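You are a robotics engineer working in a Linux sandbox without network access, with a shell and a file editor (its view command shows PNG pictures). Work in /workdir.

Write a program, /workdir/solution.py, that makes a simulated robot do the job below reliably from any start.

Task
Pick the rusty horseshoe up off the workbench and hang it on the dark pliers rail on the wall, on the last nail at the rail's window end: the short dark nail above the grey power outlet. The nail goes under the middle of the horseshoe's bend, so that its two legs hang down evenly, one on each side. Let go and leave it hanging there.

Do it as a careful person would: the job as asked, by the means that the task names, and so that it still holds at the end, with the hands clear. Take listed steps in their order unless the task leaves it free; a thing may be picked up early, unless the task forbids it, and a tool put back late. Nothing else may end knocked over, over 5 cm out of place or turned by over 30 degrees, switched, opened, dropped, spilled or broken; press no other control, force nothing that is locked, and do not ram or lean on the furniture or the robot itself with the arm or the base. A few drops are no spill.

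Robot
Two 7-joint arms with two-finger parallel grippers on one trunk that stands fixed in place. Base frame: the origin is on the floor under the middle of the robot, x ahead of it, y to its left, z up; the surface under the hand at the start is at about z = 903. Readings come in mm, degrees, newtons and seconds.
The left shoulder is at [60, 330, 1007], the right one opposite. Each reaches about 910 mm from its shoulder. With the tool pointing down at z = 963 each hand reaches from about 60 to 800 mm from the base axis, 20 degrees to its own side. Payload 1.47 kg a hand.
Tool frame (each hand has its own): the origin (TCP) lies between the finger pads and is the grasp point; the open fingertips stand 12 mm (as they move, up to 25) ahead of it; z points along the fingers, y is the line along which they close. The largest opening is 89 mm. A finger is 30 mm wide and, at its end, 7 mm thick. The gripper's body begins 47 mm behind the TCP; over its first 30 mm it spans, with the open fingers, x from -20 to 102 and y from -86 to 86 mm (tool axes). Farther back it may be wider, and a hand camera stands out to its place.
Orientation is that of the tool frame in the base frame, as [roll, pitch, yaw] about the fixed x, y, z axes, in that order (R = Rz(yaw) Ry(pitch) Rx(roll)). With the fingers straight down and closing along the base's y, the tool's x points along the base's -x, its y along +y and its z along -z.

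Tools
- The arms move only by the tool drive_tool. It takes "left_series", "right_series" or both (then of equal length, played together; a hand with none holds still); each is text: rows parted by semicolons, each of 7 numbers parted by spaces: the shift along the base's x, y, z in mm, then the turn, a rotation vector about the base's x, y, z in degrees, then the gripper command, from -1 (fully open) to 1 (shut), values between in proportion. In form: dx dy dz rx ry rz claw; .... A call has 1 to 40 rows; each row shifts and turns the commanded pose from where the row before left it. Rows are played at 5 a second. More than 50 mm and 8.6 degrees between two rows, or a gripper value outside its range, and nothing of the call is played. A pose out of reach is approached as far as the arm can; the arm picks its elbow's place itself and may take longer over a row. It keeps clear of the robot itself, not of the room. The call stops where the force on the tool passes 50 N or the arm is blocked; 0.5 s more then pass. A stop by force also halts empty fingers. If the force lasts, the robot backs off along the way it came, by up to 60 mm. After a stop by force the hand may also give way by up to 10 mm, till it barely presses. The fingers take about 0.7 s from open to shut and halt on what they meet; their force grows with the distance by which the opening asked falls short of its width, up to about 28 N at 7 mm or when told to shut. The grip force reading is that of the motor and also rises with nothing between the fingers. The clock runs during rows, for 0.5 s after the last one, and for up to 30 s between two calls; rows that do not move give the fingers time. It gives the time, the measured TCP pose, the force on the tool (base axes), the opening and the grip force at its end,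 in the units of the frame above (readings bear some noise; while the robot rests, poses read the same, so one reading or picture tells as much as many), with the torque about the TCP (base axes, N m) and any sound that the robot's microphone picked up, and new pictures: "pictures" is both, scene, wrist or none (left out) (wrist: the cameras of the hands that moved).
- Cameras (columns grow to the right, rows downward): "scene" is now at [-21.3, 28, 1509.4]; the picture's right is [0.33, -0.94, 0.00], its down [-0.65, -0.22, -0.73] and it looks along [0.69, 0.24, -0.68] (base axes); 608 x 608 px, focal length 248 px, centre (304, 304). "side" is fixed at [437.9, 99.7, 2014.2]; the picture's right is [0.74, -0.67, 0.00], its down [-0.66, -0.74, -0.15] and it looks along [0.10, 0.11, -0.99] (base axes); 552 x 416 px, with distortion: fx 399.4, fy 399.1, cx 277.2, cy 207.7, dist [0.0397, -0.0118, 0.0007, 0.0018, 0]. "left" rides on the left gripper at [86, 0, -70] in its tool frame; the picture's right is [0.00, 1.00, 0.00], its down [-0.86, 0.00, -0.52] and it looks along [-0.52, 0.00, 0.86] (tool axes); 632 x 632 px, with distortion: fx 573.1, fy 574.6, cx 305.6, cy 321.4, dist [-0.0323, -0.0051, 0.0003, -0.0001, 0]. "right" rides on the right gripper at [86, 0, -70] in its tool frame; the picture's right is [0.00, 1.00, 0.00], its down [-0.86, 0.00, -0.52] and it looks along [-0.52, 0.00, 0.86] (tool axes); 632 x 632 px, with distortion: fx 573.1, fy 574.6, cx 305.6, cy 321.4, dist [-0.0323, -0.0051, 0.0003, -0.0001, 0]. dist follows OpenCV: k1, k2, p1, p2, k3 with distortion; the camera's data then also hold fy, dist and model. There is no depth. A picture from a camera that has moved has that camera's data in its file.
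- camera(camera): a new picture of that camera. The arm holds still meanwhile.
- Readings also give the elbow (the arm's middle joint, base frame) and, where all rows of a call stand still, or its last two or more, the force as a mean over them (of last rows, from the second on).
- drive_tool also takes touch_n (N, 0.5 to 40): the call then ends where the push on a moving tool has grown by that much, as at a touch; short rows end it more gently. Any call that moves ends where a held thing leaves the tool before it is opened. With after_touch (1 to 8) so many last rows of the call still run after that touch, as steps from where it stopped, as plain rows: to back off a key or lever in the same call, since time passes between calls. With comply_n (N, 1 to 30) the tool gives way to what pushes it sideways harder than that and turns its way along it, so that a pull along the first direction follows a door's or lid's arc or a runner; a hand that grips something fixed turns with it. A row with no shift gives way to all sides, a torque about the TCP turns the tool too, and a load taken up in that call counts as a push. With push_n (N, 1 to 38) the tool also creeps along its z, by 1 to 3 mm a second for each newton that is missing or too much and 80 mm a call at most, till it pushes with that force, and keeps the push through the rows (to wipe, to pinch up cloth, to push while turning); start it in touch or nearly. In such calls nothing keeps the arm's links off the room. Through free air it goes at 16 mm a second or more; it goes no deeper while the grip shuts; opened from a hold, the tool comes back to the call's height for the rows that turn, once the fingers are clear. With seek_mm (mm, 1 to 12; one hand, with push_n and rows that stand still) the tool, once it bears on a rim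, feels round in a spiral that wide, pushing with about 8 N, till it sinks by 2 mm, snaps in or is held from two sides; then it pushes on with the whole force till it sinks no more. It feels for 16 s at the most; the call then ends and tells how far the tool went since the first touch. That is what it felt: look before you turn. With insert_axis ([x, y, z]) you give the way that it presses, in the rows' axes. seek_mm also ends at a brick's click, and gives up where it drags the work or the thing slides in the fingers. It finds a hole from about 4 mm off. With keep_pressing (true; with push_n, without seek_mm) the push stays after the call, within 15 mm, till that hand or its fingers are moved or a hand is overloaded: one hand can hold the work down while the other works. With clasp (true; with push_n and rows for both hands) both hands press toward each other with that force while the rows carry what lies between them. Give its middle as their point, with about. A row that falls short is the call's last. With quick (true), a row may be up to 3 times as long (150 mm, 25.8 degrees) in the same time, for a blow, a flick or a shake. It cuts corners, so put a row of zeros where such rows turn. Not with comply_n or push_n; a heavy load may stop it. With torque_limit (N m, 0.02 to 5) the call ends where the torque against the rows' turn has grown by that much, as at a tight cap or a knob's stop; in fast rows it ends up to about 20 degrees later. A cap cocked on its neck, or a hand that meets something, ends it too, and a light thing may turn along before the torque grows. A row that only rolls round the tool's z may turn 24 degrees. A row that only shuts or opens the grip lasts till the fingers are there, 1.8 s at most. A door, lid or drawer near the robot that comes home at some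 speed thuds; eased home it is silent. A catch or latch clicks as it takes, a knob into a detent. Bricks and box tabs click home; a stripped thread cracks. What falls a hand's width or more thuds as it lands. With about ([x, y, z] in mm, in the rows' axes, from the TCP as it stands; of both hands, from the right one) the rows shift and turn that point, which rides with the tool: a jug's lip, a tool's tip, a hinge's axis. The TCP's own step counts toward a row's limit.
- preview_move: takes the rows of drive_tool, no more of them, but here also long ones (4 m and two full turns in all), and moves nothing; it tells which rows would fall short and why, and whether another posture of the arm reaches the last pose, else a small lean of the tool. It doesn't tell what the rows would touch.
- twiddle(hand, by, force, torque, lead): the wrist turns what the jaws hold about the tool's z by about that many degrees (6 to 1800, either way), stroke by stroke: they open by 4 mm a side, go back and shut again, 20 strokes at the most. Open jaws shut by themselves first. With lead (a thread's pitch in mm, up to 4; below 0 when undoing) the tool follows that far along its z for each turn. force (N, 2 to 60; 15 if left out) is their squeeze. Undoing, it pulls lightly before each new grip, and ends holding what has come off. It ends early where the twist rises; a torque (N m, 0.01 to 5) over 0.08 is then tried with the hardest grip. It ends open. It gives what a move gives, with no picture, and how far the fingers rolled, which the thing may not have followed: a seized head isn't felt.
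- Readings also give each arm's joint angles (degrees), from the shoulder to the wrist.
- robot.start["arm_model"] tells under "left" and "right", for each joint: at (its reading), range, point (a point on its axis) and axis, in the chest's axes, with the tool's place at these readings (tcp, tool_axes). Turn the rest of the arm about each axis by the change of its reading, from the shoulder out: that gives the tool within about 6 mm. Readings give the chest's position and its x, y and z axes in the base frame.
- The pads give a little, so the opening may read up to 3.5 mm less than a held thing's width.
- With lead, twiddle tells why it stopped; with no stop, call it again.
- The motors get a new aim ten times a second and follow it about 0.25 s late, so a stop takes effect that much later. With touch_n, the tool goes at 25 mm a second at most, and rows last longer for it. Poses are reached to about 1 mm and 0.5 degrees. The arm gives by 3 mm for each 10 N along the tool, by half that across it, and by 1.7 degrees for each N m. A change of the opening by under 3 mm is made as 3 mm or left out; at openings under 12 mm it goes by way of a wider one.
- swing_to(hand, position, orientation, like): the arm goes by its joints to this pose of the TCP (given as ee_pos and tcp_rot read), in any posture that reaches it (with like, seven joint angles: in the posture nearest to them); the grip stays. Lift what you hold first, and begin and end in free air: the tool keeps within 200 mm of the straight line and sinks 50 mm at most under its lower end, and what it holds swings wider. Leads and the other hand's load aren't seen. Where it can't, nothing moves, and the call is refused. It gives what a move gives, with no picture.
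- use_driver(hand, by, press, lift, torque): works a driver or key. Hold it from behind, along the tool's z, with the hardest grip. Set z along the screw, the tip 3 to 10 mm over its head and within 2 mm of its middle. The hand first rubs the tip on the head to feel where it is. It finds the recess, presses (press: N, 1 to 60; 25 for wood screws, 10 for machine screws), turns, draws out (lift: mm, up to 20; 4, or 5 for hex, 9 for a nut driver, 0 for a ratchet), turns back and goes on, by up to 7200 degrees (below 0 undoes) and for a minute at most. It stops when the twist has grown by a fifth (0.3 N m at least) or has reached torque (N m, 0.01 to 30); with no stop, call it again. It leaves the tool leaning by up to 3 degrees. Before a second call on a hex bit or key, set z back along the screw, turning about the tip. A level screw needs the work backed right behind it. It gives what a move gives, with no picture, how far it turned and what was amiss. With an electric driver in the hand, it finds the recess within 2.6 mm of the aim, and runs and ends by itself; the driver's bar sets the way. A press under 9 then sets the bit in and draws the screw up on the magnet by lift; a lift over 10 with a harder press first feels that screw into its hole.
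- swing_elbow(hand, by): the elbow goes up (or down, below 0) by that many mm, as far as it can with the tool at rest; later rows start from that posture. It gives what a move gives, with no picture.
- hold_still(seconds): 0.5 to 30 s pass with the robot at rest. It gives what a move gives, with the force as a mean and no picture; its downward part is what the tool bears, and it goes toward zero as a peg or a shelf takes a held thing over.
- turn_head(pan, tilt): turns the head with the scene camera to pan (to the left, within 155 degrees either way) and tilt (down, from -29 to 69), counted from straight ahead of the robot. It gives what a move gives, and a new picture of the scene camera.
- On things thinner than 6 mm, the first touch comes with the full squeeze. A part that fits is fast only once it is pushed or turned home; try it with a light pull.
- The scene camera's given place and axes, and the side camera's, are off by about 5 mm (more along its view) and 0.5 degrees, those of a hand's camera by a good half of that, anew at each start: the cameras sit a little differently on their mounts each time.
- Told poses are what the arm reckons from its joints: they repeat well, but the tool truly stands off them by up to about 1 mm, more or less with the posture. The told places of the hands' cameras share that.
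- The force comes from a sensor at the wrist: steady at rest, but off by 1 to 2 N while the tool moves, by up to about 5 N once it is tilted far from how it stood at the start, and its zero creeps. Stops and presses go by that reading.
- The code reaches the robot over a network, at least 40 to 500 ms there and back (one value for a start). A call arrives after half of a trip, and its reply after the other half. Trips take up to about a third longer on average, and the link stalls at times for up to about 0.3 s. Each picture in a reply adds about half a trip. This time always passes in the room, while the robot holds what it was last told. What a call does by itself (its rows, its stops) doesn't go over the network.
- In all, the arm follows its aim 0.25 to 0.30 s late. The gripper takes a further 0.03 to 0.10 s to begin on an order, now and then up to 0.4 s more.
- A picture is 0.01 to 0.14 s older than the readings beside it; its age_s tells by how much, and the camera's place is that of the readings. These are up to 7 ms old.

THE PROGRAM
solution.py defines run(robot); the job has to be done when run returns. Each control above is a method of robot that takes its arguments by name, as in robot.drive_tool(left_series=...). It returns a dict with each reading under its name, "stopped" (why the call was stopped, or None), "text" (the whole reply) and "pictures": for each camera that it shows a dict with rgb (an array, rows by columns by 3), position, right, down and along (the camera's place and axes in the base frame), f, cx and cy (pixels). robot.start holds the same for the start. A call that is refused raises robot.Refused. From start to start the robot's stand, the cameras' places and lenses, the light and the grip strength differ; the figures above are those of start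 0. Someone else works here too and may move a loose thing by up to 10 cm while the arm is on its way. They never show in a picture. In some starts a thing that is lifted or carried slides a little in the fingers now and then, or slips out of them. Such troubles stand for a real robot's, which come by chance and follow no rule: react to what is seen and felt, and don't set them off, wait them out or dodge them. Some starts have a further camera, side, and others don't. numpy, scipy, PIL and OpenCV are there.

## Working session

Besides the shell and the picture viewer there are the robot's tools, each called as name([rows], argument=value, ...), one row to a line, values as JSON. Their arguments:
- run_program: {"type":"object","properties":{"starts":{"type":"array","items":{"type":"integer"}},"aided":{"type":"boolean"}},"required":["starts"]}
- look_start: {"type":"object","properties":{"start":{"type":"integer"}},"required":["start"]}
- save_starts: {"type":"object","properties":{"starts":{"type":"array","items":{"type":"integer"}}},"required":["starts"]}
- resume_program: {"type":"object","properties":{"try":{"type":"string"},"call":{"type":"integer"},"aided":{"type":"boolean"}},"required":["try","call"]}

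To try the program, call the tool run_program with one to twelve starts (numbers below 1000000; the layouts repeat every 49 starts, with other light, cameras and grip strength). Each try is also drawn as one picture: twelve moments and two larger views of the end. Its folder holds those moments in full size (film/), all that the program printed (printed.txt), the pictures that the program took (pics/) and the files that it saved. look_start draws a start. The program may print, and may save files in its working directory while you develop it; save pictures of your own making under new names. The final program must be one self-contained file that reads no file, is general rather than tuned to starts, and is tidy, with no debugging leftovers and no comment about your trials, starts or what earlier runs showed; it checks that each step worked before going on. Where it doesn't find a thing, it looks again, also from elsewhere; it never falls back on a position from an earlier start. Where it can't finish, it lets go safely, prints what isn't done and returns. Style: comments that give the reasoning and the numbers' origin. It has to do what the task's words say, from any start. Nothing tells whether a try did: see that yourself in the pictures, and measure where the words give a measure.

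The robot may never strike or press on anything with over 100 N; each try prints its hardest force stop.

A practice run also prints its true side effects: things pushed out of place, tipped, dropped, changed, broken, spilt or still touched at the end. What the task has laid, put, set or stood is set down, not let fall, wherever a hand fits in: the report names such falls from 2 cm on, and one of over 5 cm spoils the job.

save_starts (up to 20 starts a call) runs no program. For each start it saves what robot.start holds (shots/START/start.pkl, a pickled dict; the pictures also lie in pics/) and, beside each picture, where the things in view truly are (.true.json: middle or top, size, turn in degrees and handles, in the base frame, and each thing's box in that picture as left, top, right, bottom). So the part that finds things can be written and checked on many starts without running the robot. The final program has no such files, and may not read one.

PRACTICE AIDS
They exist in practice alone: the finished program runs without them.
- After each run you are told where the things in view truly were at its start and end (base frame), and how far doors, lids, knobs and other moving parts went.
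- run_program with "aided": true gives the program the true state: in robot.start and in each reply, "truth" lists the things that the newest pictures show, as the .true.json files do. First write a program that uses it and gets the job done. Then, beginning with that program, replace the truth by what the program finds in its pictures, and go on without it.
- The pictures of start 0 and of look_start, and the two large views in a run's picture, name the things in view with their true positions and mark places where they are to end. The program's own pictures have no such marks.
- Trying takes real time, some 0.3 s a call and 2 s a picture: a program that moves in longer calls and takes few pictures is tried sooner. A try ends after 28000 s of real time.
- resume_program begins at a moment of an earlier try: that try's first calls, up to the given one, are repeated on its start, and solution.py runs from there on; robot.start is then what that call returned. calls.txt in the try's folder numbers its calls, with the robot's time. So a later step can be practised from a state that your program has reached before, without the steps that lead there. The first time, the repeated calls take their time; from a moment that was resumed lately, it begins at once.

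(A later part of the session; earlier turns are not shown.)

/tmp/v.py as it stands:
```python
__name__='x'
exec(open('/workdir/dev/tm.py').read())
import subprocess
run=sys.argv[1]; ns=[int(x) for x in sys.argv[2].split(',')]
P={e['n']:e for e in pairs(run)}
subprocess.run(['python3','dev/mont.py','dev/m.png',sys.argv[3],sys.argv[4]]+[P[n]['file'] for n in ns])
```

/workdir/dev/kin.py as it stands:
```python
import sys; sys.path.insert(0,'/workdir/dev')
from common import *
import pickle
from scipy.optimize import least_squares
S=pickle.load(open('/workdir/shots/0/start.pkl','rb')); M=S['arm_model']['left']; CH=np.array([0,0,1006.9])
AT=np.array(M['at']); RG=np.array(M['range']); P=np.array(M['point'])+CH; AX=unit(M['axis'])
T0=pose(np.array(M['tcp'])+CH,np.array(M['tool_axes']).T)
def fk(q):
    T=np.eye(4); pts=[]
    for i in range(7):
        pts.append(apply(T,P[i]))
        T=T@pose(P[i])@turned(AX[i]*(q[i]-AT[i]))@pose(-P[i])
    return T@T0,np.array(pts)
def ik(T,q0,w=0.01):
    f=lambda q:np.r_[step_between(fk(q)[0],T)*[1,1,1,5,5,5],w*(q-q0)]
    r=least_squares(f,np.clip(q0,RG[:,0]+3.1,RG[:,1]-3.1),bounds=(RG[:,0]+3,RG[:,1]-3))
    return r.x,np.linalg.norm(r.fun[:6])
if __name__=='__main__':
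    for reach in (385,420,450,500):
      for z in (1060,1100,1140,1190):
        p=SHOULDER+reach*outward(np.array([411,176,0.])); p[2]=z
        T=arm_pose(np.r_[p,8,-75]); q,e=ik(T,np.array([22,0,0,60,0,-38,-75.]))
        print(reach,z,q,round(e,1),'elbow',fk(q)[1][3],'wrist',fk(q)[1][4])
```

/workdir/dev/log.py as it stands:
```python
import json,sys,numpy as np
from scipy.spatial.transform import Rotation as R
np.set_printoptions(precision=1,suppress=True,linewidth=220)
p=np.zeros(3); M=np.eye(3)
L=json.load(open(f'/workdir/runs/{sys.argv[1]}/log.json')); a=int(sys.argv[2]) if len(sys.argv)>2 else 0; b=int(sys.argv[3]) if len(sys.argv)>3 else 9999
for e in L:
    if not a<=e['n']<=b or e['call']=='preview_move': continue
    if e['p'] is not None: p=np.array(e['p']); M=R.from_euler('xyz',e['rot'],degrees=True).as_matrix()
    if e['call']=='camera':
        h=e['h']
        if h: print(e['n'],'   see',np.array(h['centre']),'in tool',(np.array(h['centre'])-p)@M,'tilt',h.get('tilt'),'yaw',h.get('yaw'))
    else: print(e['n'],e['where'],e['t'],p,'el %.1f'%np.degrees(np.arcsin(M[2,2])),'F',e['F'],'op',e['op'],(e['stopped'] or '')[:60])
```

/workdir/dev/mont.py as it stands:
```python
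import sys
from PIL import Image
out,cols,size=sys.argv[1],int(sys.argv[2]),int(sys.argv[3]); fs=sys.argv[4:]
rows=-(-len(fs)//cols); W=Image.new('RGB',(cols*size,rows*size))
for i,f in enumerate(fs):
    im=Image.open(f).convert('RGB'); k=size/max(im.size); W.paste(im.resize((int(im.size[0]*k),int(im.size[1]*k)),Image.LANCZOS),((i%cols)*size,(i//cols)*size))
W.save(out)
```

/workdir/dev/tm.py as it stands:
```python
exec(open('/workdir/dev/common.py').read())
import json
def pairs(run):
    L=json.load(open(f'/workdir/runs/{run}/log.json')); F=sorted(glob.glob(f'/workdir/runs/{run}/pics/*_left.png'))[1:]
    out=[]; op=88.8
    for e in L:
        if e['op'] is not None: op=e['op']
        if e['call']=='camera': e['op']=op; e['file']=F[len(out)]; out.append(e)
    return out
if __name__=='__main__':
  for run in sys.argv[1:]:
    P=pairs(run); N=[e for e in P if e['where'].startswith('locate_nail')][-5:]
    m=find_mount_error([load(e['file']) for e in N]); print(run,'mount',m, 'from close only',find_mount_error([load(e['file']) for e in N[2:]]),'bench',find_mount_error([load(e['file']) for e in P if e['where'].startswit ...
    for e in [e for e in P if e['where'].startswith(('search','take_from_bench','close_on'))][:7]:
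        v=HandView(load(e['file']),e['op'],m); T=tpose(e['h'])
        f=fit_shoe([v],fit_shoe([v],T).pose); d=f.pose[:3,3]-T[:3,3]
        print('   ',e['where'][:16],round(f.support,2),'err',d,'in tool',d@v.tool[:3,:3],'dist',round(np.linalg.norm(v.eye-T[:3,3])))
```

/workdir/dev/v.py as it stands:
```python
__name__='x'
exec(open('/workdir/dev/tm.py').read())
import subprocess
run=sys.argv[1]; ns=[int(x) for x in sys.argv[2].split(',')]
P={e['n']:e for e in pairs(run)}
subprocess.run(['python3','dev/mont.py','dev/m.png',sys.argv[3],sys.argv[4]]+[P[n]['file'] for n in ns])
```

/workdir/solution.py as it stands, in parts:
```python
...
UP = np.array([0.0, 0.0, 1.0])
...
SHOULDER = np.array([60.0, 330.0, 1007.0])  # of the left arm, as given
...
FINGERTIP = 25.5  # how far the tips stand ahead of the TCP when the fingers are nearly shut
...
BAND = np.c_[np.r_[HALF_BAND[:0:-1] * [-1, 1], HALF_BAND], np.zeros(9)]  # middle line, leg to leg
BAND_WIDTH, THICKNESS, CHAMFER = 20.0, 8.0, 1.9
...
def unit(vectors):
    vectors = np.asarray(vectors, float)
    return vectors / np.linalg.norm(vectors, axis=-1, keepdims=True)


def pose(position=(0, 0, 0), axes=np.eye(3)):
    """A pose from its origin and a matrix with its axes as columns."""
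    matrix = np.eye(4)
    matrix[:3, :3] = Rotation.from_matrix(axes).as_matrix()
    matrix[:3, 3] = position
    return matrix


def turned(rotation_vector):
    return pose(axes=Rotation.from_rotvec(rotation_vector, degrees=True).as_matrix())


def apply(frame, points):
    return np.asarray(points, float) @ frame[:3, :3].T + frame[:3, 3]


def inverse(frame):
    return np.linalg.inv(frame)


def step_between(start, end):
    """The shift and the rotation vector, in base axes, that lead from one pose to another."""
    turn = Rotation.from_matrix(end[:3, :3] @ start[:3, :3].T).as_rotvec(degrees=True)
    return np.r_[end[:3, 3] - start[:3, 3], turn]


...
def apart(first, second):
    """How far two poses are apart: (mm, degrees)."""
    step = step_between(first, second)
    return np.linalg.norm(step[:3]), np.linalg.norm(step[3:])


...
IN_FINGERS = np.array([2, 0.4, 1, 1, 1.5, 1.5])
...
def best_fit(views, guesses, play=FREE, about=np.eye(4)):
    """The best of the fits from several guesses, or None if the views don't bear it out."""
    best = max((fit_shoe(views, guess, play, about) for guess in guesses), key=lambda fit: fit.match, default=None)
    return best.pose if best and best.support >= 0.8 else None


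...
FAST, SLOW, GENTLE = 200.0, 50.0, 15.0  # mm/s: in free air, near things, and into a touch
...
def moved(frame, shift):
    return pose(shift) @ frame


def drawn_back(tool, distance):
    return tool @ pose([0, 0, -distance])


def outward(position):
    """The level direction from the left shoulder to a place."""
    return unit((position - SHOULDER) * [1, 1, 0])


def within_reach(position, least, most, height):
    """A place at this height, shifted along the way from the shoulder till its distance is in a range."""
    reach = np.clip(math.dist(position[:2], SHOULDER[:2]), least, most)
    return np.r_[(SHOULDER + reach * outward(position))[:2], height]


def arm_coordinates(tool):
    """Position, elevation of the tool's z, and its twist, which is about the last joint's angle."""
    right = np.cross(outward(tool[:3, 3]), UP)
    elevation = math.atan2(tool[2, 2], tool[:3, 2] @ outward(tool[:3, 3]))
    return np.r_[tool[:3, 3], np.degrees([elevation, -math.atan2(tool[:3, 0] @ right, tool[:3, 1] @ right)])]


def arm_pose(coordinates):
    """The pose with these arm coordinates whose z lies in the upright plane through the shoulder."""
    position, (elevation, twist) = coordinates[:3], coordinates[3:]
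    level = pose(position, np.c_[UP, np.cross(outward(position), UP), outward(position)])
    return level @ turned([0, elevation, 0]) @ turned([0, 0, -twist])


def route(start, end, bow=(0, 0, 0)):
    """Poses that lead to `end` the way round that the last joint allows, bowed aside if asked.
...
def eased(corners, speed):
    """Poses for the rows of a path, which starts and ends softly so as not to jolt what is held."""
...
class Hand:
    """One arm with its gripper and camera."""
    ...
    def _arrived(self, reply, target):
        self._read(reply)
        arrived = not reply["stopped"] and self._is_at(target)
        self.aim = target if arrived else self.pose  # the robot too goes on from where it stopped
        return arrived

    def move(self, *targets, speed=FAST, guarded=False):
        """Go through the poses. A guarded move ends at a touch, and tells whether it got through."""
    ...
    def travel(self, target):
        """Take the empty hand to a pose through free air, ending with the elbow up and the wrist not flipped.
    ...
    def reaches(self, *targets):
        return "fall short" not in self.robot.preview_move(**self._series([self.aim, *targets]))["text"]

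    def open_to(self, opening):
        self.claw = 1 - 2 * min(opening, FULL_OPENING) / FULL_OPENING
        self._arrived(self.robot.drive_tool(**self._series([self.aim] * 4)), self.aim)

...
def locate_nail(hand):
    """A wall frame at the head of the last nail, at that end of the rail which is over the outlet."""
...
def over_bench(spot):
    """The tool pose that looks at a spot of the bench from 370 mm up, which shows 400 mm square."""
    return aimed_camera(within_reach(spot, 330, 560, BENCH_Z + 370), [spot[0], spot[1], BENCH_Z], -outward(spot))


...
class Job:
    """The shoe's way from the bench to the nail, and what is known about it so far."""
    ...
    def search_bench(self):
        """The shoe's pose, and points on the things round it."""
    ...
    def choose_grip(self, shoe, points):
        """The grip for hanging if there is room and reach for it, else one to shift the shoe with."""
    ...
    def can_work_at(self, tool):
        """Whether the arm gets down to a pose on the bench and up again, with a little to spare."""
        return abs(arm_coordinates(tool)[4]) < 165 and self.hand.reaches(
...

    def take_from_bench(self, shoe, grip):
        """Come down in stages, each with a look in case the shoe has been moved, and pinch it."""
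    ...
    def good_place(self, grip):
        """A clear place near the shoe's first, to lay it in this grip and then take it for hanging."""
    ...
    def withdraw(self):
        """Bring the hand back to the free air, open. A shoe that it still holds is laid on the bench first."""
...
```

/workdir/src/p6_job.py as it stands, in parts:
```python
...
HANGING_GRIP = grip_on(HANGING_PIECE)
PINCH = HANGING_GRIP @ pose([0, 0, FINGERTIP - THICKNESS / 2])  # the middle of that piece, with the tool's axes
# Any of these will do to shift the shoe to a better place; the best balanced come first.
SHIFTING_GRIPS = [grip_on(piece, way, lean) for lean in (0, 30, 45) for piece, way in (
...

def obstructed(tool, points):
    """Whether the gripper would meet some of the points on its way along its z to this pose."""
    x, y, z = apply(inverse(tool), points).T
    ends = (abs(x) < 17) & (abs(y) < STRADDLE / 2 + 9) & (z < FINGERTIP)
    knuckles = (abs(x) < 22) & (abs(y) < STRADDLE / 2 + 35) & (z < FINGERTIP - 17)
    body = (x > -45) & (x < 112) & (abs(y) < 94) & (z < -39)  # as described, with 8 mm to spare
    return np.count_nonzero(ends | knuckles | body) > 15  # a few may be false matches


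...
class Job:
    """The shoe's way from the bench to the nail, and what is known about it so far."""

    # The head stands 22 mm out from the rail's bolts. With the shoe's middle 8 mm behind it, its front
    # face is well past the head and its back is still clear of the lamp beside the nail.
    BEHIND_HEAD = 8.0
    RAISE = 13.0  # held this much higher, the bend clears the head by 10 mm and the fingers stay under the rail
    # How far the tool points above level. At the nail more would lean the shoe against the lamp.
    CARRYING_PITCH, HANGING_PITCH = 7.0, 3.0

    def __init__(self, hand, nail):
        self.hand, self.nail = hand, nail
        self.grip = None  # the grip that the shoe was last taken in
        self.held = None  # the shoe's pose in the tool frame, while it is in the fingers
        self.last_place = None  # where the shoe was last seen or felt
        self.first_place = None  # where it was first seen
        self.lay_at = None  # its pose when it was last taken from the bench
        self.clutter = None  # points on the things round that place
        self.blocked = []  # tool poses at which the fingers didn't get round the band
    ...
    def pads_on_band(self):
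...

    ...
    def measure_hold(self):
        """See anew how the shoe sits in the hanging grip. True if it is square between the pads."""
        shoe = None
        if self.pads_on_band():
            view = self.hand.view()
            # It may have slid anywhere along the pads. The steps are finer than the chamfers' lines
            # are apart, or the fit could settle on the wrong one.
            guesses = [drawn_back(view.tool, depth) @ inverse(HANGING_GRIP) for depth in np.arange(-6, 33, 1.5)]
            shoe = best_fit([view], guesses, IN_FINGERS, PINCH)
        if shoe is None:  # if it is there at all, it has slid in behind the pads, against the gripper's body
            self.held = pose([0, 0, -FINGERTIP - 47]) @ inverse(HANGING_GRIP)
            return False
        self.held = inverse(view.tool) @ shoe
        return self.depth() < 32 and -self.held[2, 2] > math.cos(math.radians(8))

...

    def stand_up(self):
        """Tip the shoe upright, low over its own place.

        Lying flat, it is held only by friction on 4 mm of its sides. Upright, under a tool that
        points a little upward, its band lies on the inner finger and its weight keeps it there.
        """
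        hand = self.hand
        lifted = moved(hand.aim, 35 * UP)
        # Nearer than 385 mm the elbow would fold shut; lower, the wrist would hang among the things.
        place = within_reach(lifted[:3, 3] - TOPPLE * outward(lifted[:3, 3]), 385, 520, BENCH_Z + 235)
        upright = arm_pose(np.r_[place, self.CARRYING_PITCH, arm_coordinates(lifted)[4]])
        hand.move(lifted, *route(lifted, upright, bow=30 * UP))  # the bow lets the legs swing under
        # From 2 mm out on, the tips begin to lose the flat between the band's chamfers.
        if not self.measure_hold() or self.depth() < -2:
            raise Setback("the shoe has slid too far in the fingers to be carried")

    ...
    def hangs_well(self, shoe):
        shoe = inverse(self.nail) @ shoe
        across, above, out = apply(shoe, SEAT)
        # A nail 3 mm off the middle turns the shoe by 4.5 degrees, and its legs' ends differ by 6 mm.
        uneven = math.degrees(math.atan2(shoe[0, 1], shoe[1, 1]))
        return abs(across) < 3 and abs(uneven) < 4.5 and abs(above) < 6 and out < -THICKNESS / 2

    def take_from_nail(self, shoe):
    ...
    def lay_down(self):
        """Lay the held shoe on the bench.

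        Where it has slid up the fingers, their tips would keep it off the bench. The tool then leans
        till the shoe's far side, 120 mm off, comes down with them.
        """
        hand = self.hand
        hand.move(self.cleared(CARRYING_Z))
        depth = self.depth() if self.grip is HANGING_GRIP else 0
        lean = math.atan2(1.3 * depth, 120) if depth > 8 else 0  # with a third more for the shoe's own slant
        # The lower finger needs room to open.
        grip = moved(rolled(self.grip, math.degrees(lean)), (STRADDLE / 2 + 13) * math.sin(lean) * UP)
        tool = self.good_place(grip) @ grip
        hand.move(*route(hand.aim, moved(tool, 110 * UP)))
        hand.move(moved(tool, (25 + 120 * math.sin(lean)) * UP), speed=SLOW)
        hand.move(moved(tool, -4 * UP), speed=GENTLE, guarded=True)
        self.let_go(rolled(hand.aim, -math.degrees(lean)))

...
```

```bash
cd /workdir && python3 - <<'EOF'
def sub(f,a,b):
    s=open(f).read(); assert a in s,(f,a); open(f,'w').write(s.replace(a,b))
f='src/p6_job.py'
sub(f,'''        shoe = None
        if self.pads_on_band():
            view = self.hand.view()
            # It may have slid anywhere along the pads. The steps are finer than the chamfers' lines
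            # are apart, or the fit could settle on the wrong one.
            guesses = [drawn_back(view.tool, depth) @ inverse(HANGING_GRIP) for depth in np.arange(-6, 33, 1.5)]
            shoe = best_fit([view], guesses, IN_FINGERS, PINCH)
        if shoe is None:  # if it is there at all, it has slid in behind the pads, against the gripper's body
            self.held = pose([0, 0, -FINGERTIP - 47]) @ inverse(HANGING_GRIP)
            return False
        self.held = inverse(view.tool) @ shoe
''','''        if not self.pads_on_band():  # if it is there at all, it has slid in behind the pads, to the gripper's body
            self.held = pose([0, 0, -FINGERTIP - 47]) @ inverse(HANGING_GRIP)
            return False
        view = self.hand.view()
        # It may have slid anywhere along the pads. The steps are finer than the chamfers' lines are
        # apart, or the fit could settle on the wrong one.
        guesses = [drawn_back(view.tool, depth) @ inverse(HANGING_GRIP) for depth in np.arange(-6, 33, 1.5)]
        shoe = best_fit([view], guesses, IN_FINGERS, PINCH)
        if shoe is None:
            return False
        self.held = inverse(view.tool) @ shoe
''')
a=open(f).read()
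i=a.index('    def stand_up(self):'); j=a.index('        # From 2 mm out on')
a=a[:i]+'''    def stand_up(self):
        """Tip the shoe upright before it is carried anywhere.

        Lying flat, it is held only by friction on 4 mm of its sides. Upright, under a tool that
        points a little upward, its band lies on the inner finger and its weight keeps it there.
        """
        self.hand.move(*tipping(self.hand.aim))
'''+a[j:]
open(f,'w').write(a)
sub(f,'''def obstructed(tool, points):''','''def tipping(flat):
    """Tool poses that tip the shoe upright, from a pose that holds it flat in the hanging grip.

    Its middle stays over its own place as long as the arm allows, so that is where a slip leaves it.
    """
    middle = inverse(HANGING_GRIP)[:3, 3]
    poses = [moved(flat, 25 * UP)]
    # Each elevation has a rise that lets the shoe swing under and keeps the wrist over the things
    # about, and a least reach, under which the elbow would fold shut (from the arm's model).
    for elevation, rise, least in ((-70, 70, 270), (-50, 120, 290), (-30, 170, 335), (-10, 215, 385),
                                   (CARRYING_PITCH, 215, 390)):
        angles = [elevation, arm_coordinates(flat)[4]]
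        shift = (flat - arm_pose(np.r_[flat[:3, 3], angles]))[:3, :3] @ middle
        poses.append(arm_pose(np.r_[within_reach(flat[:3, 3] + shift, least, np.inf, flat[2, 3] + rise), angles]))
    return poses


def obstructed(tool, points):''')
sub(f,'''    # How far the tool points above level. At the nail more would lean the shoe against the lamp.
    CARRYING_PITCH, HANGING_PITCH = 7.0, 3.0

''','''
''')
sub(f,'''# Any of these will do to shift''','''# How far the tool points above level with the upright shoe. At the nail more would lean it against the lamp.
CARRYING_PITCH, HANGING_PITCH = 7.0, 3.0
# Any of these will do to shift''')
a=open(f).read().replace('self.CARRYING_PITCH','CARRYING_PITCH'); open(f,'w').write(a)
sub(f,'''        hand.move(*route(hand.aim, moved(tool, 110 * UP)))
        hand.move(moved(tool, (25 + 120 * math.sin(lean)) * UP), speed=SLOW)
''','''        if arm_coordinates(hand.aim)[3] > -20 and not lean:  # upright at the very tips: flat only at the last
            way = tipping(tool)[::-1]
            hand.move(*route(hand.aim, way[0]), *way[1:])
        else:
            hand.move(*route(hand.aim, moved(tool, 110 * UP)))
            hand.move(moved(tool, (25 + 120 * math.sin(lean)) * UP), speed=SLOW)
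''')
sub(f,'''        return abs(across) < 3 and abs(uneven) < 4.5 and abs(above) < 6 and out < -THICKNESS / 2
''','''        behind_head = out < -2.5  # by half its thickness, less what the pictures may be off
        return abs(across) < 3 and abs(uneven) < 4.5 and abs(above) < 6 and behind_head
''')
EOF
cat src/p*.py dev/trace.py > solution.py
cat > /tmp/k.py <<'EOF'
__name__='x'
exec(open('/workdir/dev/kin.py').read())
for x,y,yaw in ((365,99,-180),(365,199,-180),(385,199,-120),(700,150,-100),(330,280,-180),(420,100,-30)):
    shoe=pose([x,y,907])@turned(UP*yaw)
    flat=shoe@HANGING_GRIP
    q,e=ik(flat,np.array([20,-10,0,135,0,55,arm_coordinates(flat)[4]]))
    print(x,y,yaw,arm_coordinates(flat))
    for T in tipping(flat):
        q,e=ik(T,q)
        print('  ',T[:3,3],q.round(),round(e,1),'shoe',(T@inverse(HANGING_GRIP))[:3,3],'low',round(apply(T@inverse(HANGING_GRIP),BAND)[:,2].min()-10-903))
EOF
python3 /tmp/k.py
```

```text
365 99 -180 [419.8 111.1 928.5 -90.  -56.2]
   [419.8 111.1 953.5] [ 26.  -8.   6. 128.   1.  60. -57.] 0.0 shoe [365.  99. 932.] low 19
   [411.4 116.2 998.5] [ 27. -27.   4. 144.   3.  43. -59.] 0.0 shoe [365.   99.  964.5] low 29
   [ 399.9  123.2 1048.5] [ 28. -44.   3. 157.   5.  26. -60.] 0.0 shoe [ 365.   99. 1006.] low 51
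   [ 386.6  131.3 1098.5] [ 30. -57.   2. 169.   6.   8. -60.] 0.0 shoe [ 365.    99.  1052.7] low 82
   [ 388.9  129.9 1143.5] [ 33. -53.   1. 175.   5. -21. -60.] 0.0 shoe [ 380.8   89.4 1099.9] low 122
   [ 393.2  127.3 1143.5] [ 34. -28.  -2. 176.   1. -66. -57.] 0.0 shoe [ 395.4   80.5 1105.9] low 127
365 199 -180 [419.8 211.1 928.5 -90.  -69.3]
   [419.8 211.1 953.5] [ 19. -17.  -1. 136.  -0.  60. -69.] 0.0 shoe [365. 199. 932.] low 19
   [410.  214.3 998.5] [ 19. -36.  -1. 151.  -1.  46. -69.] 0.0 shoe [365.  199.  961.8] low 28
   [ 395.9  219.  1048.5] [ 19. -56.  -0. 163.  -1.  33. -69.] 0.0 shoe [ 365.   199.  1001.1] low 49
   [ 379.2  224.5 1098.5] [ 19. -74.  -0. 174.  -1.  20. -69.] 0.0 shoe [ 365.  199. 1046.] low 80
   [ 425.6  209.2 1143.5] [ 18. -53.  -0. 175.  -1. -21. -69.] 0.0 shoe [ 428.7  177.9 1092.3] low 119
   [ 430.3  207.6 1143.5] [ 18. -28.   0. 176.  -0. -66. -69.] 0.0 shoe [ 447.1  171.9 1098.3] low 125
385 199 -120 [401.9 252.5 928.5 -90.  -14.8]
   [401.9 252.5 953.5] [ 16. -22.  -3. 141.  -1.  61. -14.] 0.0 shoe [385. 199. 932.] low 19
   [394.5 254.2 998.5] [ 15. -43.  -2. 154.  -2.  49. -13.] 0.0 shoe [385.  199.  976.7] low 40
   [ 387.4  255.8 1048.5] [ 15. -62.  -2. 165.  -3.  37. -13.] 0.0 shoe [ 385.  199. 1029.] low 72
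   [ 386.7  255.9 1098.5] [ 14. -74.  -2. 174.  -3.  20. -13.] 0.0 shoe [ 390.2  197.8 1083.7] low 111
   [ 435.5  244.9 1143.5] [ 12. -53.  -0. 175.  -3. -21. -13.] 0.0 shoe [ 443.   185.9 1135.2] low 154
   [ 440.3  243.7 1143.5] [ 11. -28.   1. 176.  -0. -66. -14.] 0.0 shoe [ 449.3  184.4 1141.5] low 160
700 150 -100 [697.6 206.  928.5 -90.    3.4]
   [697.6 206.  953.5] [12. 38. -2. 65.  2. 77.  3.] 0.0 shoe [700. 150. 932.] low 19
   [691.1 207.3 998.5] [13. 18. -2. 95.  1. 47.  3.] 0.0 shoe [700.  150.  982.8] low 49
   [ 687.   208.1 1048.5] [ 13.   7.  -2. 113.   1.  20.   3.] 0.0 shoe [ 700.   150.  1040.4] low 89
   [ 685.7  208.3 1098.5] [ 13.   2.  -2. 124.   2.  -7.   2.] 0.0 shoe [ 700.   150.  1099.1] low 134
   [ 687.4  208.  1143.5] [ 12.   6.  -1. 128.  -0. -34.   4.] 0.0 shoe [ 700.   150.  1152.6] low 180
   [ 691.   207.3 1143.5] [ 12.  18.  -1. 125.  -0. -61.   4.] 0.0 shoe [ 700.   150.  1159.1] low 186
330 280 -180 [384.8 292.1 928.5 -90.  -80.9]
   [384.8 292.1 953.5] [ 12. -28.  -5. 145.  -3.  62. -79.] 0.0 shoe [330. 280. 932.] low 19
   [374.3 293.3 998.5] [ 11. -50.  -4. 158.  -4.  52. -78.] 0.0 shoe [330.  280.  960.2] low 28
   [ 358.7  295.1 1048.5] [ 10. -73.  -3. 168.  -5.  45. -77.] 0.0 shoe [330. 280. 998.] low 48
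   [ 392.7  291.2 1098.5] [  8. -74.  -3. 174.  -6.  20. -77.] 0.0 shoe [ 382.8  273.8 1041.9] low 79
   [ 442.4  285.4 1143.5] [  5. -53.  -1. 175.  -5. -21. -77.] 0.0 shoe [ 452.2  265.7 1087.6] low 118
   [ 447.4  284.8 1143.5] [  4. -28.   2. 176.  -1. -66. -80.] 0.0 shoe [ 472.9  263.3 1093.5] low 124
420 100 -30 [366.5 116.9 928.5 -90.   97.3]
   [366.5 116.9 953.5] [ 28. -18.   7. 137.   2.  60.  95.] 0.0 shoe [420. 100. 932.] low 19
   [363.1 119.3 998.5] [ 29. -36.   5. 150.   5.  46.  94.] 0.0 shoe [420.  100.  996.6] low 64
   [ 365.5  117.6 1048.5] [ 31. -51.   4. 161.   6.  30.  93.] 0.0 shoe [ 420.   100.  1066.4] low 117
   [ 373.2  112.2 1098.5] [ 33. -57.   3. 169.   7.   8.  92.] 0.0 shoe [ 420.   100.  1134.1] low 173
   [ 385.5  103.7 1143.5] [ 37. -49.   0. 173.   6. -24.  93.] 0.0 shoe [ 420.   100.  1192.5] low 224
   [ 398.3   94.8 1143.5] [ 38. -22.  -2. 172.   1. -68.  96.] 0.0 shoe [ 420.   100.  1199.3] low 231
```

run_program(starts=[23], aided=true)

```text
start 23: the program ran to its end; ended at 337 s after 177 calls; force stops 0; side effects: flashlight tipped; flashlight was pushed out of place; picture: runs/031_start23/film.png
truly, at the start (base frame, mm): horseshoe middle [365.0, 148.0, 907.0], turned -90.0 degrees; pincers nail top [884.0, 200.0, 1215.0], turned -90.0 degrees; rivet box middle [344.0, -17.0, 922.0], turned -94.0 degrees; jar lid middle [558.0, -141.0, 999.0], turned -90.0 degrees; rubber glove middle [382.0, 350.0, 915.0]; flashlight button middle [534.0, 55.0, 953.0], slid to -0.0 (shut 0.0, open 3.0); jar middle [558.0, -141.0, 953.0], turned -90.0 degrees; flashlight middle [526.0, 22.0, 927.0], turned -104.0 degrees; jar lid middle [638.0, -66.0, 974.0], turned -90.0 degrees
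truly, at the end (base frame, mm): horseshoe middle [872.0, 201.0, 1173.0], turned -13.0 degrees; pincers nail top [884.0, 200.0, 1215.0], turned -90.0 degrees; flashlight middle [576.0, 8.0, 928.0], turned -108.0 degrees; rubber glove middle [602.0, 379.0, 916.0]; rubber glove middle [382.0, 350.0, 915.0]; jar lid middle [638.0, -66.0, 974.0], turned -90.0 degrees; combination pliers middle [890.0, 357.0, 1175.0], turned 77.0 degrees; work lamp middle [912.0, 115.0, 1209.0], turned -90.0 degrees; wooden dowel middle [688.0, 396.0, 909.0], turned -94.0 degrees; purple pliers jaw middle [890.0, 377.0, 1170.0], turned to 0.0 degrees (shut 0.0, open 28.0); jar middle [638.0, -66.0, 940.0], turned -90.0 degrees; jar lid middle [559.0, -142.0, 999.0], turned -92.0 degrees; soccer ball middle [825.0, 411.0, 1001.0], turned -70.0 degrees; rivet box middle [344.0, -17.0, 922.0], turned -94.0 degrees; slip-joint pliers middle [890.0, 442.0, 1173.0], turned 77.0 degrees; started nail middle [556.0, -400.0, 969.0], slid to 0.0 (shut 0.0, open 22.0)
truly, parts that move: flashlight button slides from 0 (shut) to 3 (open) mm: -0 at the start, -0 to -0 on the way, -0 at the end; started nail slides from 0 (shut) to 22 (open) mm: 0 at the start, 0 to 0 on the way, 0 at the end; purple pliers jaw turns from 0 (shut) to 28 (open) degrees: 0 at the start, 0 to 0 on the way, 0 at the end; third grey pliers jaw turns from 0 (shut) to 28 (open) degrees: 0 at the start, 0 to 0 on the way, 0 at the end; second red pliers jaw turns from 0 (shut) to 28 (open) degrees: 0.2 at the start, 0.2 to 0.2 on the way, 0.2 at the end
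   [15] nail [ 871.2  199.4 1215.5] q [ 28.  -1.  -8. 133.  29. -46. -51.]
   [23] shoe at [365.8 145.1 908.3] yaw -90 tilt 1 grip hang
   [34] hold ok op 20.0 d -4.1 t 5  err [ 1.  -1.   0.9]
Setback: the shoe has slid too far in the fingers to be carried.
   [52] shoe at [387.3 147.7 908.6] yaw -107 tilt 1 grip hang
Setback: stopped in row 12 (left hand): the held thing left the tool; the commanded pose is now the measured one.
   [74] shoe at [463.5  80.7 907.4] yaw -135 tilt 1 grip hang
Setback: stopped in row 7 (left hand): the held thing left the tool; the commanded pose is now the measured one.
   [96] shoe at [477.   68.9 907.5] yaw -137 tilt 2 grip 1
   [124] shoe at [384.9 144.1 908.3] yaw -105 tilt 0 grip hang
Setback: stopped in row 4 (left hand): the held thing left the tool; the commanded pose is now the measured one.
   [146] shoe at [384.1 144.1 908.3] yaw -105 tilt 1 grip hang
   [157] hold ok op 20.0 d 0.1 t 0  err [ 1.6 -0.2  0.4]
   [159] hold ok op 20.5 d 31.9 t 3  err [0.6 2.4 2.3]
   [162] hold ok op 20.5 d 31.8 t 1 [1.4 1.9 1.7] err [1.2 2.1 3.6]
   [174] hangs [ 0.6  1.8 -4.9] 0.9
The horseshoe hangs evenly on the nail.
```

```bash
cd /workdir && python3 dev/log.py 031_start23 59 66 | cut -c1-170; python3 dev/log.py 031_start23 157 177 | cut -c1-170; python3 dev/v.py 031_start23 159,162,172,174 2 600
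```

```text
59 close_on<take_from_bench 111.2 [442.6 144.6 927.9] el -90.0 F [0.0, 0.2, 0.6] op 36.3 
60 close_on<take_from_bench 113.1 [443.1 144.2 928.7] el -89.8 F [1.6, -1.8, 2.3] op 20.0 
61    see [387. 151. 907.] in tool [ 6.1 56.3 21.5] tilt 0 yaw -106.0
62 stand_up 116.9 [ 405.   162.  1136.1] el -12.6 F [-0.3, 0.1, 0.3] op 0.0 stopped in row 12 (left hand): the held thing left the tool;
63 withdraw 118.4 [ 405.2  161.9 1136. ] el -12.7 F [0.1, 0.1, 0.2] op 0.0 
64 withdraw 120.6 [ 378.6  174.3 1142.9] el -12.6 F [0.1, 0.1, 0.1] op 0.0 
65 withdraw 122.1 [ 378.5  174.6 1163.1] el -12.7 F [0.2, 0.1, 0.2] op 0.0 
66 withdraw 124.3 [ 378.5  174.5 1162.8] el -12.7 F [0.2, 0.1, 0.1] op 88.9 
157    see [ 425.  128. 1093.] in tool [ 425.  128. 1093.] tilt 97 yaw -118.0
158 carry_to_nail 294.6 [ 830.6  255.1 1174. ] el 7.3 F [0.1, 0.4, -3.3] op 20.5 
159    see [ 814.  203. 1181.] in tool [  6.8  52.9 -13.8] tilt 94 yaw -171.0
160 hang 301.8 [ 892.   254.6 1177.3] el 3.4 F [0.3, 0.4, -3.1] op 20.5 
161 hang 304.3 [ 891.   254.1 1164.9] el 3.3 F [0.1, 0.0, -0.5] op 20.5 stopped in row 8 (left hand): the force on the tool changed 
162    see [ 876.  201. 1174.] in tool [  7.   53.6 -14.3] tilt 90 yaw 144.0
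163 let_go<hang 308.4 [ 891.8  254.9 1163.9] el 3.3 F [0.1, 0.5, 0.1] op 33.7 
164 let_go<hang 311.5 [ 817.   254.7 1154. ] el 3.3 F [0.3, 0.4, -0.2] op 33.7 
165 withdraw 313.5 [ 786.8  254.4 1152.2] el 3.4 F [0.3, 0.4, 0.1] op 33.7 
166 withdraw 316.0 [ 558.   278.5 1162.5] el 3.2 F [0.3, 0.4, -0.1] op 33.7 
167 withdraw 317.9 [ 558.3  278.7 1162.8] el 3.3 F [0.3, 0.6, -0.1] op 88.9 
168 travel<look_at_nail 320.4 [ 622.5  202.4 1185.9] el -0.2 F [0.3, 0.4, 0.0] op 88.9 
169 travel<look_at_nail 322.6 [ 621.5  201.6 1186.8] el -0.2 F [0.3, 0.6, -0.2] op 88.9 
170 travel<look_at_nail 324.7 [ 621.5  201.7 1186.7] el -0.2 F [0.3, 0.6, -0.1] op 88.9 
171 look_at_nail 326.9 [ 771.2  202.  1187.2] el -0.2 F [0.4, 0.3, 0.1] op 88.9 
172    see [ 872.  201. 1173.] in tool [-11.5   7.9 100.8] tilt 84 yaw -13.0
173 look_at_nail 329.1 [ 781.4  147.2 1210.9] el -0.3 F [0.5, 0.9, -0.5] op 88.9 
174    see [ 872.  201. 1173.] in tool [-59.5 -27.6  90.7] tilt 84 yaw -13.0
175 withdraw 332.8 [ 751.5  147.6 1211.3] el -0.2 F [0.3, 0.6, -0.1] op 88.9 
176 withdraw 335.3 [ 543.4  202.3 1211.9] el -0.3 F [0.6, 0.6, -0.2] op 88.9 
177 withdraw 336.9 [ 543.5  202.6 1211.7] el -0.2 F [0.4, 0.6, -0.1] op 88.9 
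```

View /workdir/dev/m.png

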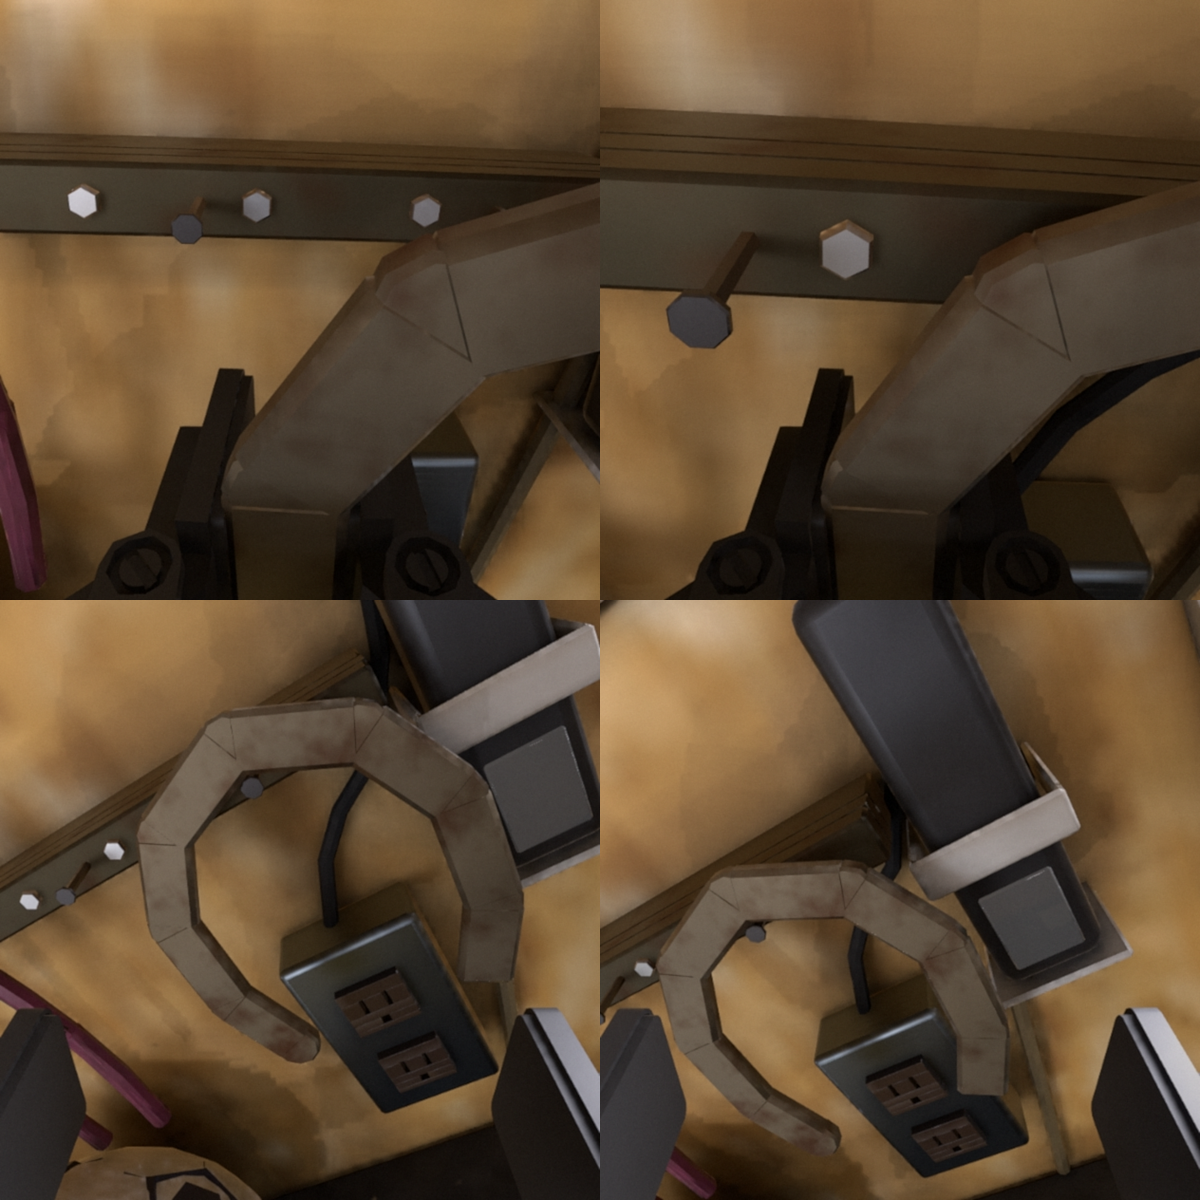

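```bash
cd /workdir && cat dev/prev.py | head -30; cat > dev/low.py <<'EOF'


def low_tipping(flat, D=175, clear=12):
    shoe = flat @ inverse(HANGING_GRIP)
    middle = shoe[:3, 3]
    reach = math.dist(middle[:2], SHOULDER[:2])
    aside = math.degrees(math.acos(min((reach ** 2 + 258 ** 2 - D ** 2) / (2 * reach * 258), 1)))
    axis = np.cross(apply(turned(aside * UP), outward(middle)), UP)
    return [moved(pose(middle) @ turned(angle * axis) @ pose(-middle) @ flat, rise * UP)
            for angle, rise in ((0, 12), (15, 30), (30, 46), (50, 64), (70, 76), (97, 190))]

def run(robot):
    np.set_printoptions(precision=0, suppress=True, linewidth=200)
    idle = Hand(robot, "right"); idle.move(pose([300, -280, idle.pose[2, 3]], idle.pose[:3, :3]))
    hand = Hand(robot, 'left')
    hand.open_to(20)
    for x, y in ((365, 99), (365, 199), (365,149)):
      for D in (175, 200):
        flat = pose([x, y, 907 + 15]) @ turned(UP * -180) @ HANGING_GRIP
        hand.travel(over_bench(np.array([x, y, 903.])))
        hand.move(*route(hand.aim, moved(flat, 110 * UP))); hand.move(flat)
        way = low_tipping(flat, D)
        print(x, y, D, hand.reaches(*way))
        try:
            for p in way[3:]:
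                hand.move(*(way[:4] if p is way[3] else [p])); print('   ', hand.pose[:3, 3], np.array(hand.joints))
            hand.move(*route(hand.aim, arm_pose(np.r_[690, y + 100, 1180, 7, -50]), bow=20 * UP)); print('   ', hand.pose[:3, 3], np.array(hand.joints))
        except Setback as e:
            print('   ', e, hand.pose[:3, 3], np.array(hand.joints))
            hand.move(moved(hand.aim, [50, 0, 120]))
EOF
cat src/p*.py dev/low.py > solution.py
```

```text
def thing(r,name):
    return next((t for t in r['truth'] if t['name']==name),None)
def run(robot):
    np.set_printoptions(precision=1,suppress=True,linewidth=200)
    idle = Hand(robot, "right"); idle.move(pose([300, -280, idle.pose[2, 3]], idle.pose[:3, :3]))
    hand=Hand(robot,'left'); c=thing(robot.start,'horseshoe')['centre']
    shoe=pose([c[0],c[1],907],np.c_[[-1,0,0],[0,-1,0],UP]); tool=moved(shoe@HANGING_GRIP,45*UP)
    hand.swing(over_bench(shoe[:3,3]+60*outward(shoe[:3,3])))
    hand.move(*route(hand.aim,tool))
    a=arm_coordinates(tool); print('own reach',math.dist(tool[:2,3],SHOULDER[:2]),a)
    def goal(reach,z):
        p=SHOULDER+reach*outward(tool[:3,3]); return arm_pose(np.r_[p[0],p[1],z,6,a[4]])
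    for reach in (380,400,420,440):
        for z in (1110,1140,1170):
            t=robot.preview_move(**hand._series([hand.aim,*route(hand.aim,goal(reach,z))]))['text']
            print(reach,z,t[:160].replace('\n',' '))
    for reach,z in ((440,1140),(420,1140),(400,1140)):
        try:
            path=eased([hand.aim,*route(hand.aim,goal(reach,z),(0,0,20))],FAST)
            r0=robot.hold_still(seconds=0.5); r=robot.drive_tool(**hand._series(path)); ok=hand._arrived(r,path[-1])
            print(reach,z,ok,len(path),r['time_s']-r0['time_s'],r0['left_joint angles'],r['left_joint angles'],r['left_elbow'])
            hand.move(*route(hand.aim,tool,(0,0,20)))
        except Setback as e: print(e)
```

run_program(starts=[23], aided=true)

```text
start 23: the program ran to its end; ended at 137 s after 53 calls; force stops 0; side effects: none; picture: runs/032_start23/film.png
truly, at the start (base frame, mm): horseshoe middle [365.0, 148.0, 907.0], turned -90.0 degrees; pincers nail top [884.0, 200.0, 1215.0], turned -90.0 degrees; rivet box middle [344.0, -17.0, 922.0], turned -94.0 degrees; jar lid middle [558.0, -141.0, 999.0], turned -90.0 degrees; rubber glove middle [382.0, 350.0, 915.0]; flashlight button middle [534.0, 55.0, 953.0], slid to -0.0 (shut 0.0, open 3.0); jar middle [558.0, -141.0, 953.0], turned -90.0 degrees; flashlight middle [526.0, 22.0, 927.0], turned -104.0 degrees; jar lid middle [638.0, -66.0, 974.0], turned -90.0 degrees
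truly, at the end (base frame, mm): horseshoe middle [365.0, 148.0, 907.0], turned -90.0 degrees; pincers nail top [884.0, 200.0, 1215.0], turned -90.0 degrees; combination pliers middle [890.0, 357.0, 1175.0], turned 77.0 degrees; purple pliers jaw middle [890.0, 377.0, 1170.0], turned to 0.0 degrees (shut 0.0, open 28.0); work lamp middle [912.0, 115.0, 1209.0], turned -90.0 degrees; slip-joint pliers middle [890.0, 442.0, 1173.0], turned 77.0 degrees; soccer ball middle [825.0, 411.0, 1001.0], turned -70.0 degrees; third grey pliers jaw middle [890.0, 462.0, 1170.0], turned to 0.0 degrees (shut 0.0, open 28.0); wooden dowel middle [688.0, 396.0, 909.0], turned -94.0 degrees; rubber glove middle [602.0, 379.0, 916.0]; flashlight button middle [534.0, 55.0, 953.0], slid to -0.0 (shut 0.0, open 3.0); screwdriver middle [915.0, 500.0, 1230.0], turned 90.0 degrees; flat-nose pliers middle [890.0, 548.0, 1183.0], turned -75.0 degrees; parts packet middle [936.0, 215.0, 1462.0], turned 90.0 degrees; flashlight middle [526.0, 22.0, 927.0], turned -104.0 degrees; bit holder middle [921.0, 400.0, 1426.0], turned -90.0 degrees
truly, parts that move: flashlight button slides from 0 (shut) to 3 (open) mm: -0 at the start, -0 to -0 on the way, -0 at the end; started nail slides from 0 (shut) to 22 (open) mm: 0 at the start, 0 to 0 on the way, 0 at the end; purple pliers jaw turns from 0 (shut) to 28 (open) degrees: 0 at the start, 0 to 0 on the way, 0 at the end; third grey pliers jaw turns from 0 (shut) to 28 (open) degrees: 0 at the start, 0 to 0 on the way, 0 at the end; second red pliers jaw turns from 0 (shut) to 28 (open) degrees: 0.2 at the start, 0.2 to 0.2 on the way, 0.2 at the end
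365 99 175 True
    [ 387.  120. 1038.] [ 23. -49.  14. 165. -23.  17. -32.]
    [ 369.  124. 1052.] [  7. -64.  30. 178. -27.  -7. -19.]
    [ 345.  130. 1159.] [-22. -94.  35. 177. -52. -35.  18.]
    [ 690.  198. 1181.] [-108.  -44.   96.  122.  -12.  -59.    3.]
365 99 200 True
    [ 385.  117. 1040.] [ 30. -46.  10. 161. -41.  26. -17.]
    [ 365.  119. 1055.] [ 10. -63.  28. 172. -56.   6.   5.]
    [ 341.  123. 1162.] [-10. -93.  39. 174. -55. -14.  16.]
    [ 690.  200. 1181.] [-109.  -43.   97.  123.  -12.  -59.    2.]
365 199 175 True
    [ 383.  206. 1043.] [ 23. -57.  10. 165. -38.  36. -32.]
    [ 364.  203. 1057.] [ 18. -73.  25. 176. -48.  27. -16.]
    [ 336.  200. 1165.] [  9. -93.  34. 176. -59.  20.  -5.]
    [ 690.  300. 1180.] [-119.  -29.  107.  126.   -9.  -58.  -16.]
365 199 200 True
    [ 385.  202. 1043.] [ 24. -53.  13. 162. -40.  42. -28.]
    [ 365.  198. 1058.] [ 20. -66.  28. 171. -51.  36. -11.]
    [ 338.  191. 1165.] [ 14. -82.  38. 170. -65.  35.  -1.]
    [ 691.  299. 1181.] [  86.  -20.  -77.  119. -173.   34.  104.]
365 149 175 True
    [ 384.  163. 1041.] [ 55. -53. -14. 161. -64.  46.  -8.]
    [ 364.  164. 1056.] [ 49. -63.  -2. 172. -83.  43.  12.]
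    [ 338.  165. 1163.] [ 48. -74.  10. 173. -98.  49.  24.]
    [ 690.  249. 1180.] [ 102.  -53.  -78.  121. -166.   40.   64.]
365 149 200 True
    [ 384.  159. 1043.] [ 82. -56. -26. 157. -74.  70.   0.]
    [ 364.  158. 1058.] [ 78. -59. -15. 168. -88.  73.  14.]
    [ 337.  157. 1165.] [  76.  -62.    1.  170. -100.   82.   19.]
    [ 690.  249. 1180.] [ 110.  -82.  -73.  123. -165.   47.   34.]
```

```bash
cd /workdir && cat > dev/fall.py <<'EOF'


def tipping2(flat):
    middle = inverse(HANGING_GRIP)[:3, 3]
    poses = [moved(flat, 15 * UP)]
    for elevation, rise in ((-70, 58), (-50, 93), (-30, 118), (-10, 160), (CARRYING_PITCH, 210)):
        angles = [elevation, arm_coordinates(flat)[4]]
        tool = arm_pose(np.r_[flat[:3, 3] + rise * UP, angles])
        tool = moved(tool, ((flat - tool)[:3, :3] @ middle) * [1, 1, 0])
        wrist = apply(arm_pose(np.r_[tool[:3, 3], elevation, 0]), [-88, 0, -243]) - SHOULDER
        poses.append(arm_pose(np.r_[tool[:3, 3] + unit(wrist) * max(158 - np.linalg.norm(wrist), 0), angles]))
    return poses

def run(robot):
    np.set_printoptions(precision=0, suppress=True, linewidth=200)
    idle = Hand(robot, "right"); idle.move(pose([300, -280, idle.pose[2, 3]], idle.pose[:3, :3]))
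    hand = Hand(robot, 'left')
    job = Job(hand, locate_nail(hand))
    home = []
    todo = [(v, a) for a in (52, 60, 68, 56, 64, 74) for v in (1, 2)]
    last = None
    for _ in range(40):
        try:
            job.withdraw()
            shoe, points = job.search_bench()
            if not home:
                home.append(shoe); job.good_place = lambda grip: home[0] if job.can_work_at(home[0] @ grip) else Job.good_place(job, grip)
            if last:
                d = shoe[:3, 3] - last[1]; o = outward(last[1])
                print(last[0], 'out %.0f left %.0f' % (d @ o, d @ np.cross(UP, o)), 'tilt %.0f' % math.degrees(math.acos(min(1, shoe[2, 2])))); last = None
            if not todo: break
            grip = job.choose_grip(shoe, points)
            job.take_from_bench(shoe, grip)
            if grip is HANGING_GRIP and apart(shoe, home[0])[0] < 22 and apart(shoe, home[0])[1] < 25:
                v, a = todo.pop(0)
                path = eased([hand.aim, *(tipping if v == 1 else tipping2)(hand.aim)], FAST)
                th = [arm_coordinates(p)[3] + 90 for p in path]
                k = next(i for i, t in enumerate(th) if t > a)
                rows = [np.r_[step_between(path[i - 1], path[i]), 1 if i < k else -1] for i in range(1, min(k + 3, len(path)))]
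                r = robot.drive_tool(left_series="; ".join(" ".join(f"{x:.3f}" for x in row) for row in rows))
                hand._arrived(r, path[min(k + 2, len(path) - 1)]); hand.claw = -1; job.held = None
                last = ((v, round(th[k])), shoe[:3, 3])
        except (Setback, robot.Refused) as e:
            print('setback', e)
EOF
cat src/p*.py dev/fall.py > solution.py
```

```text
(no output)
```

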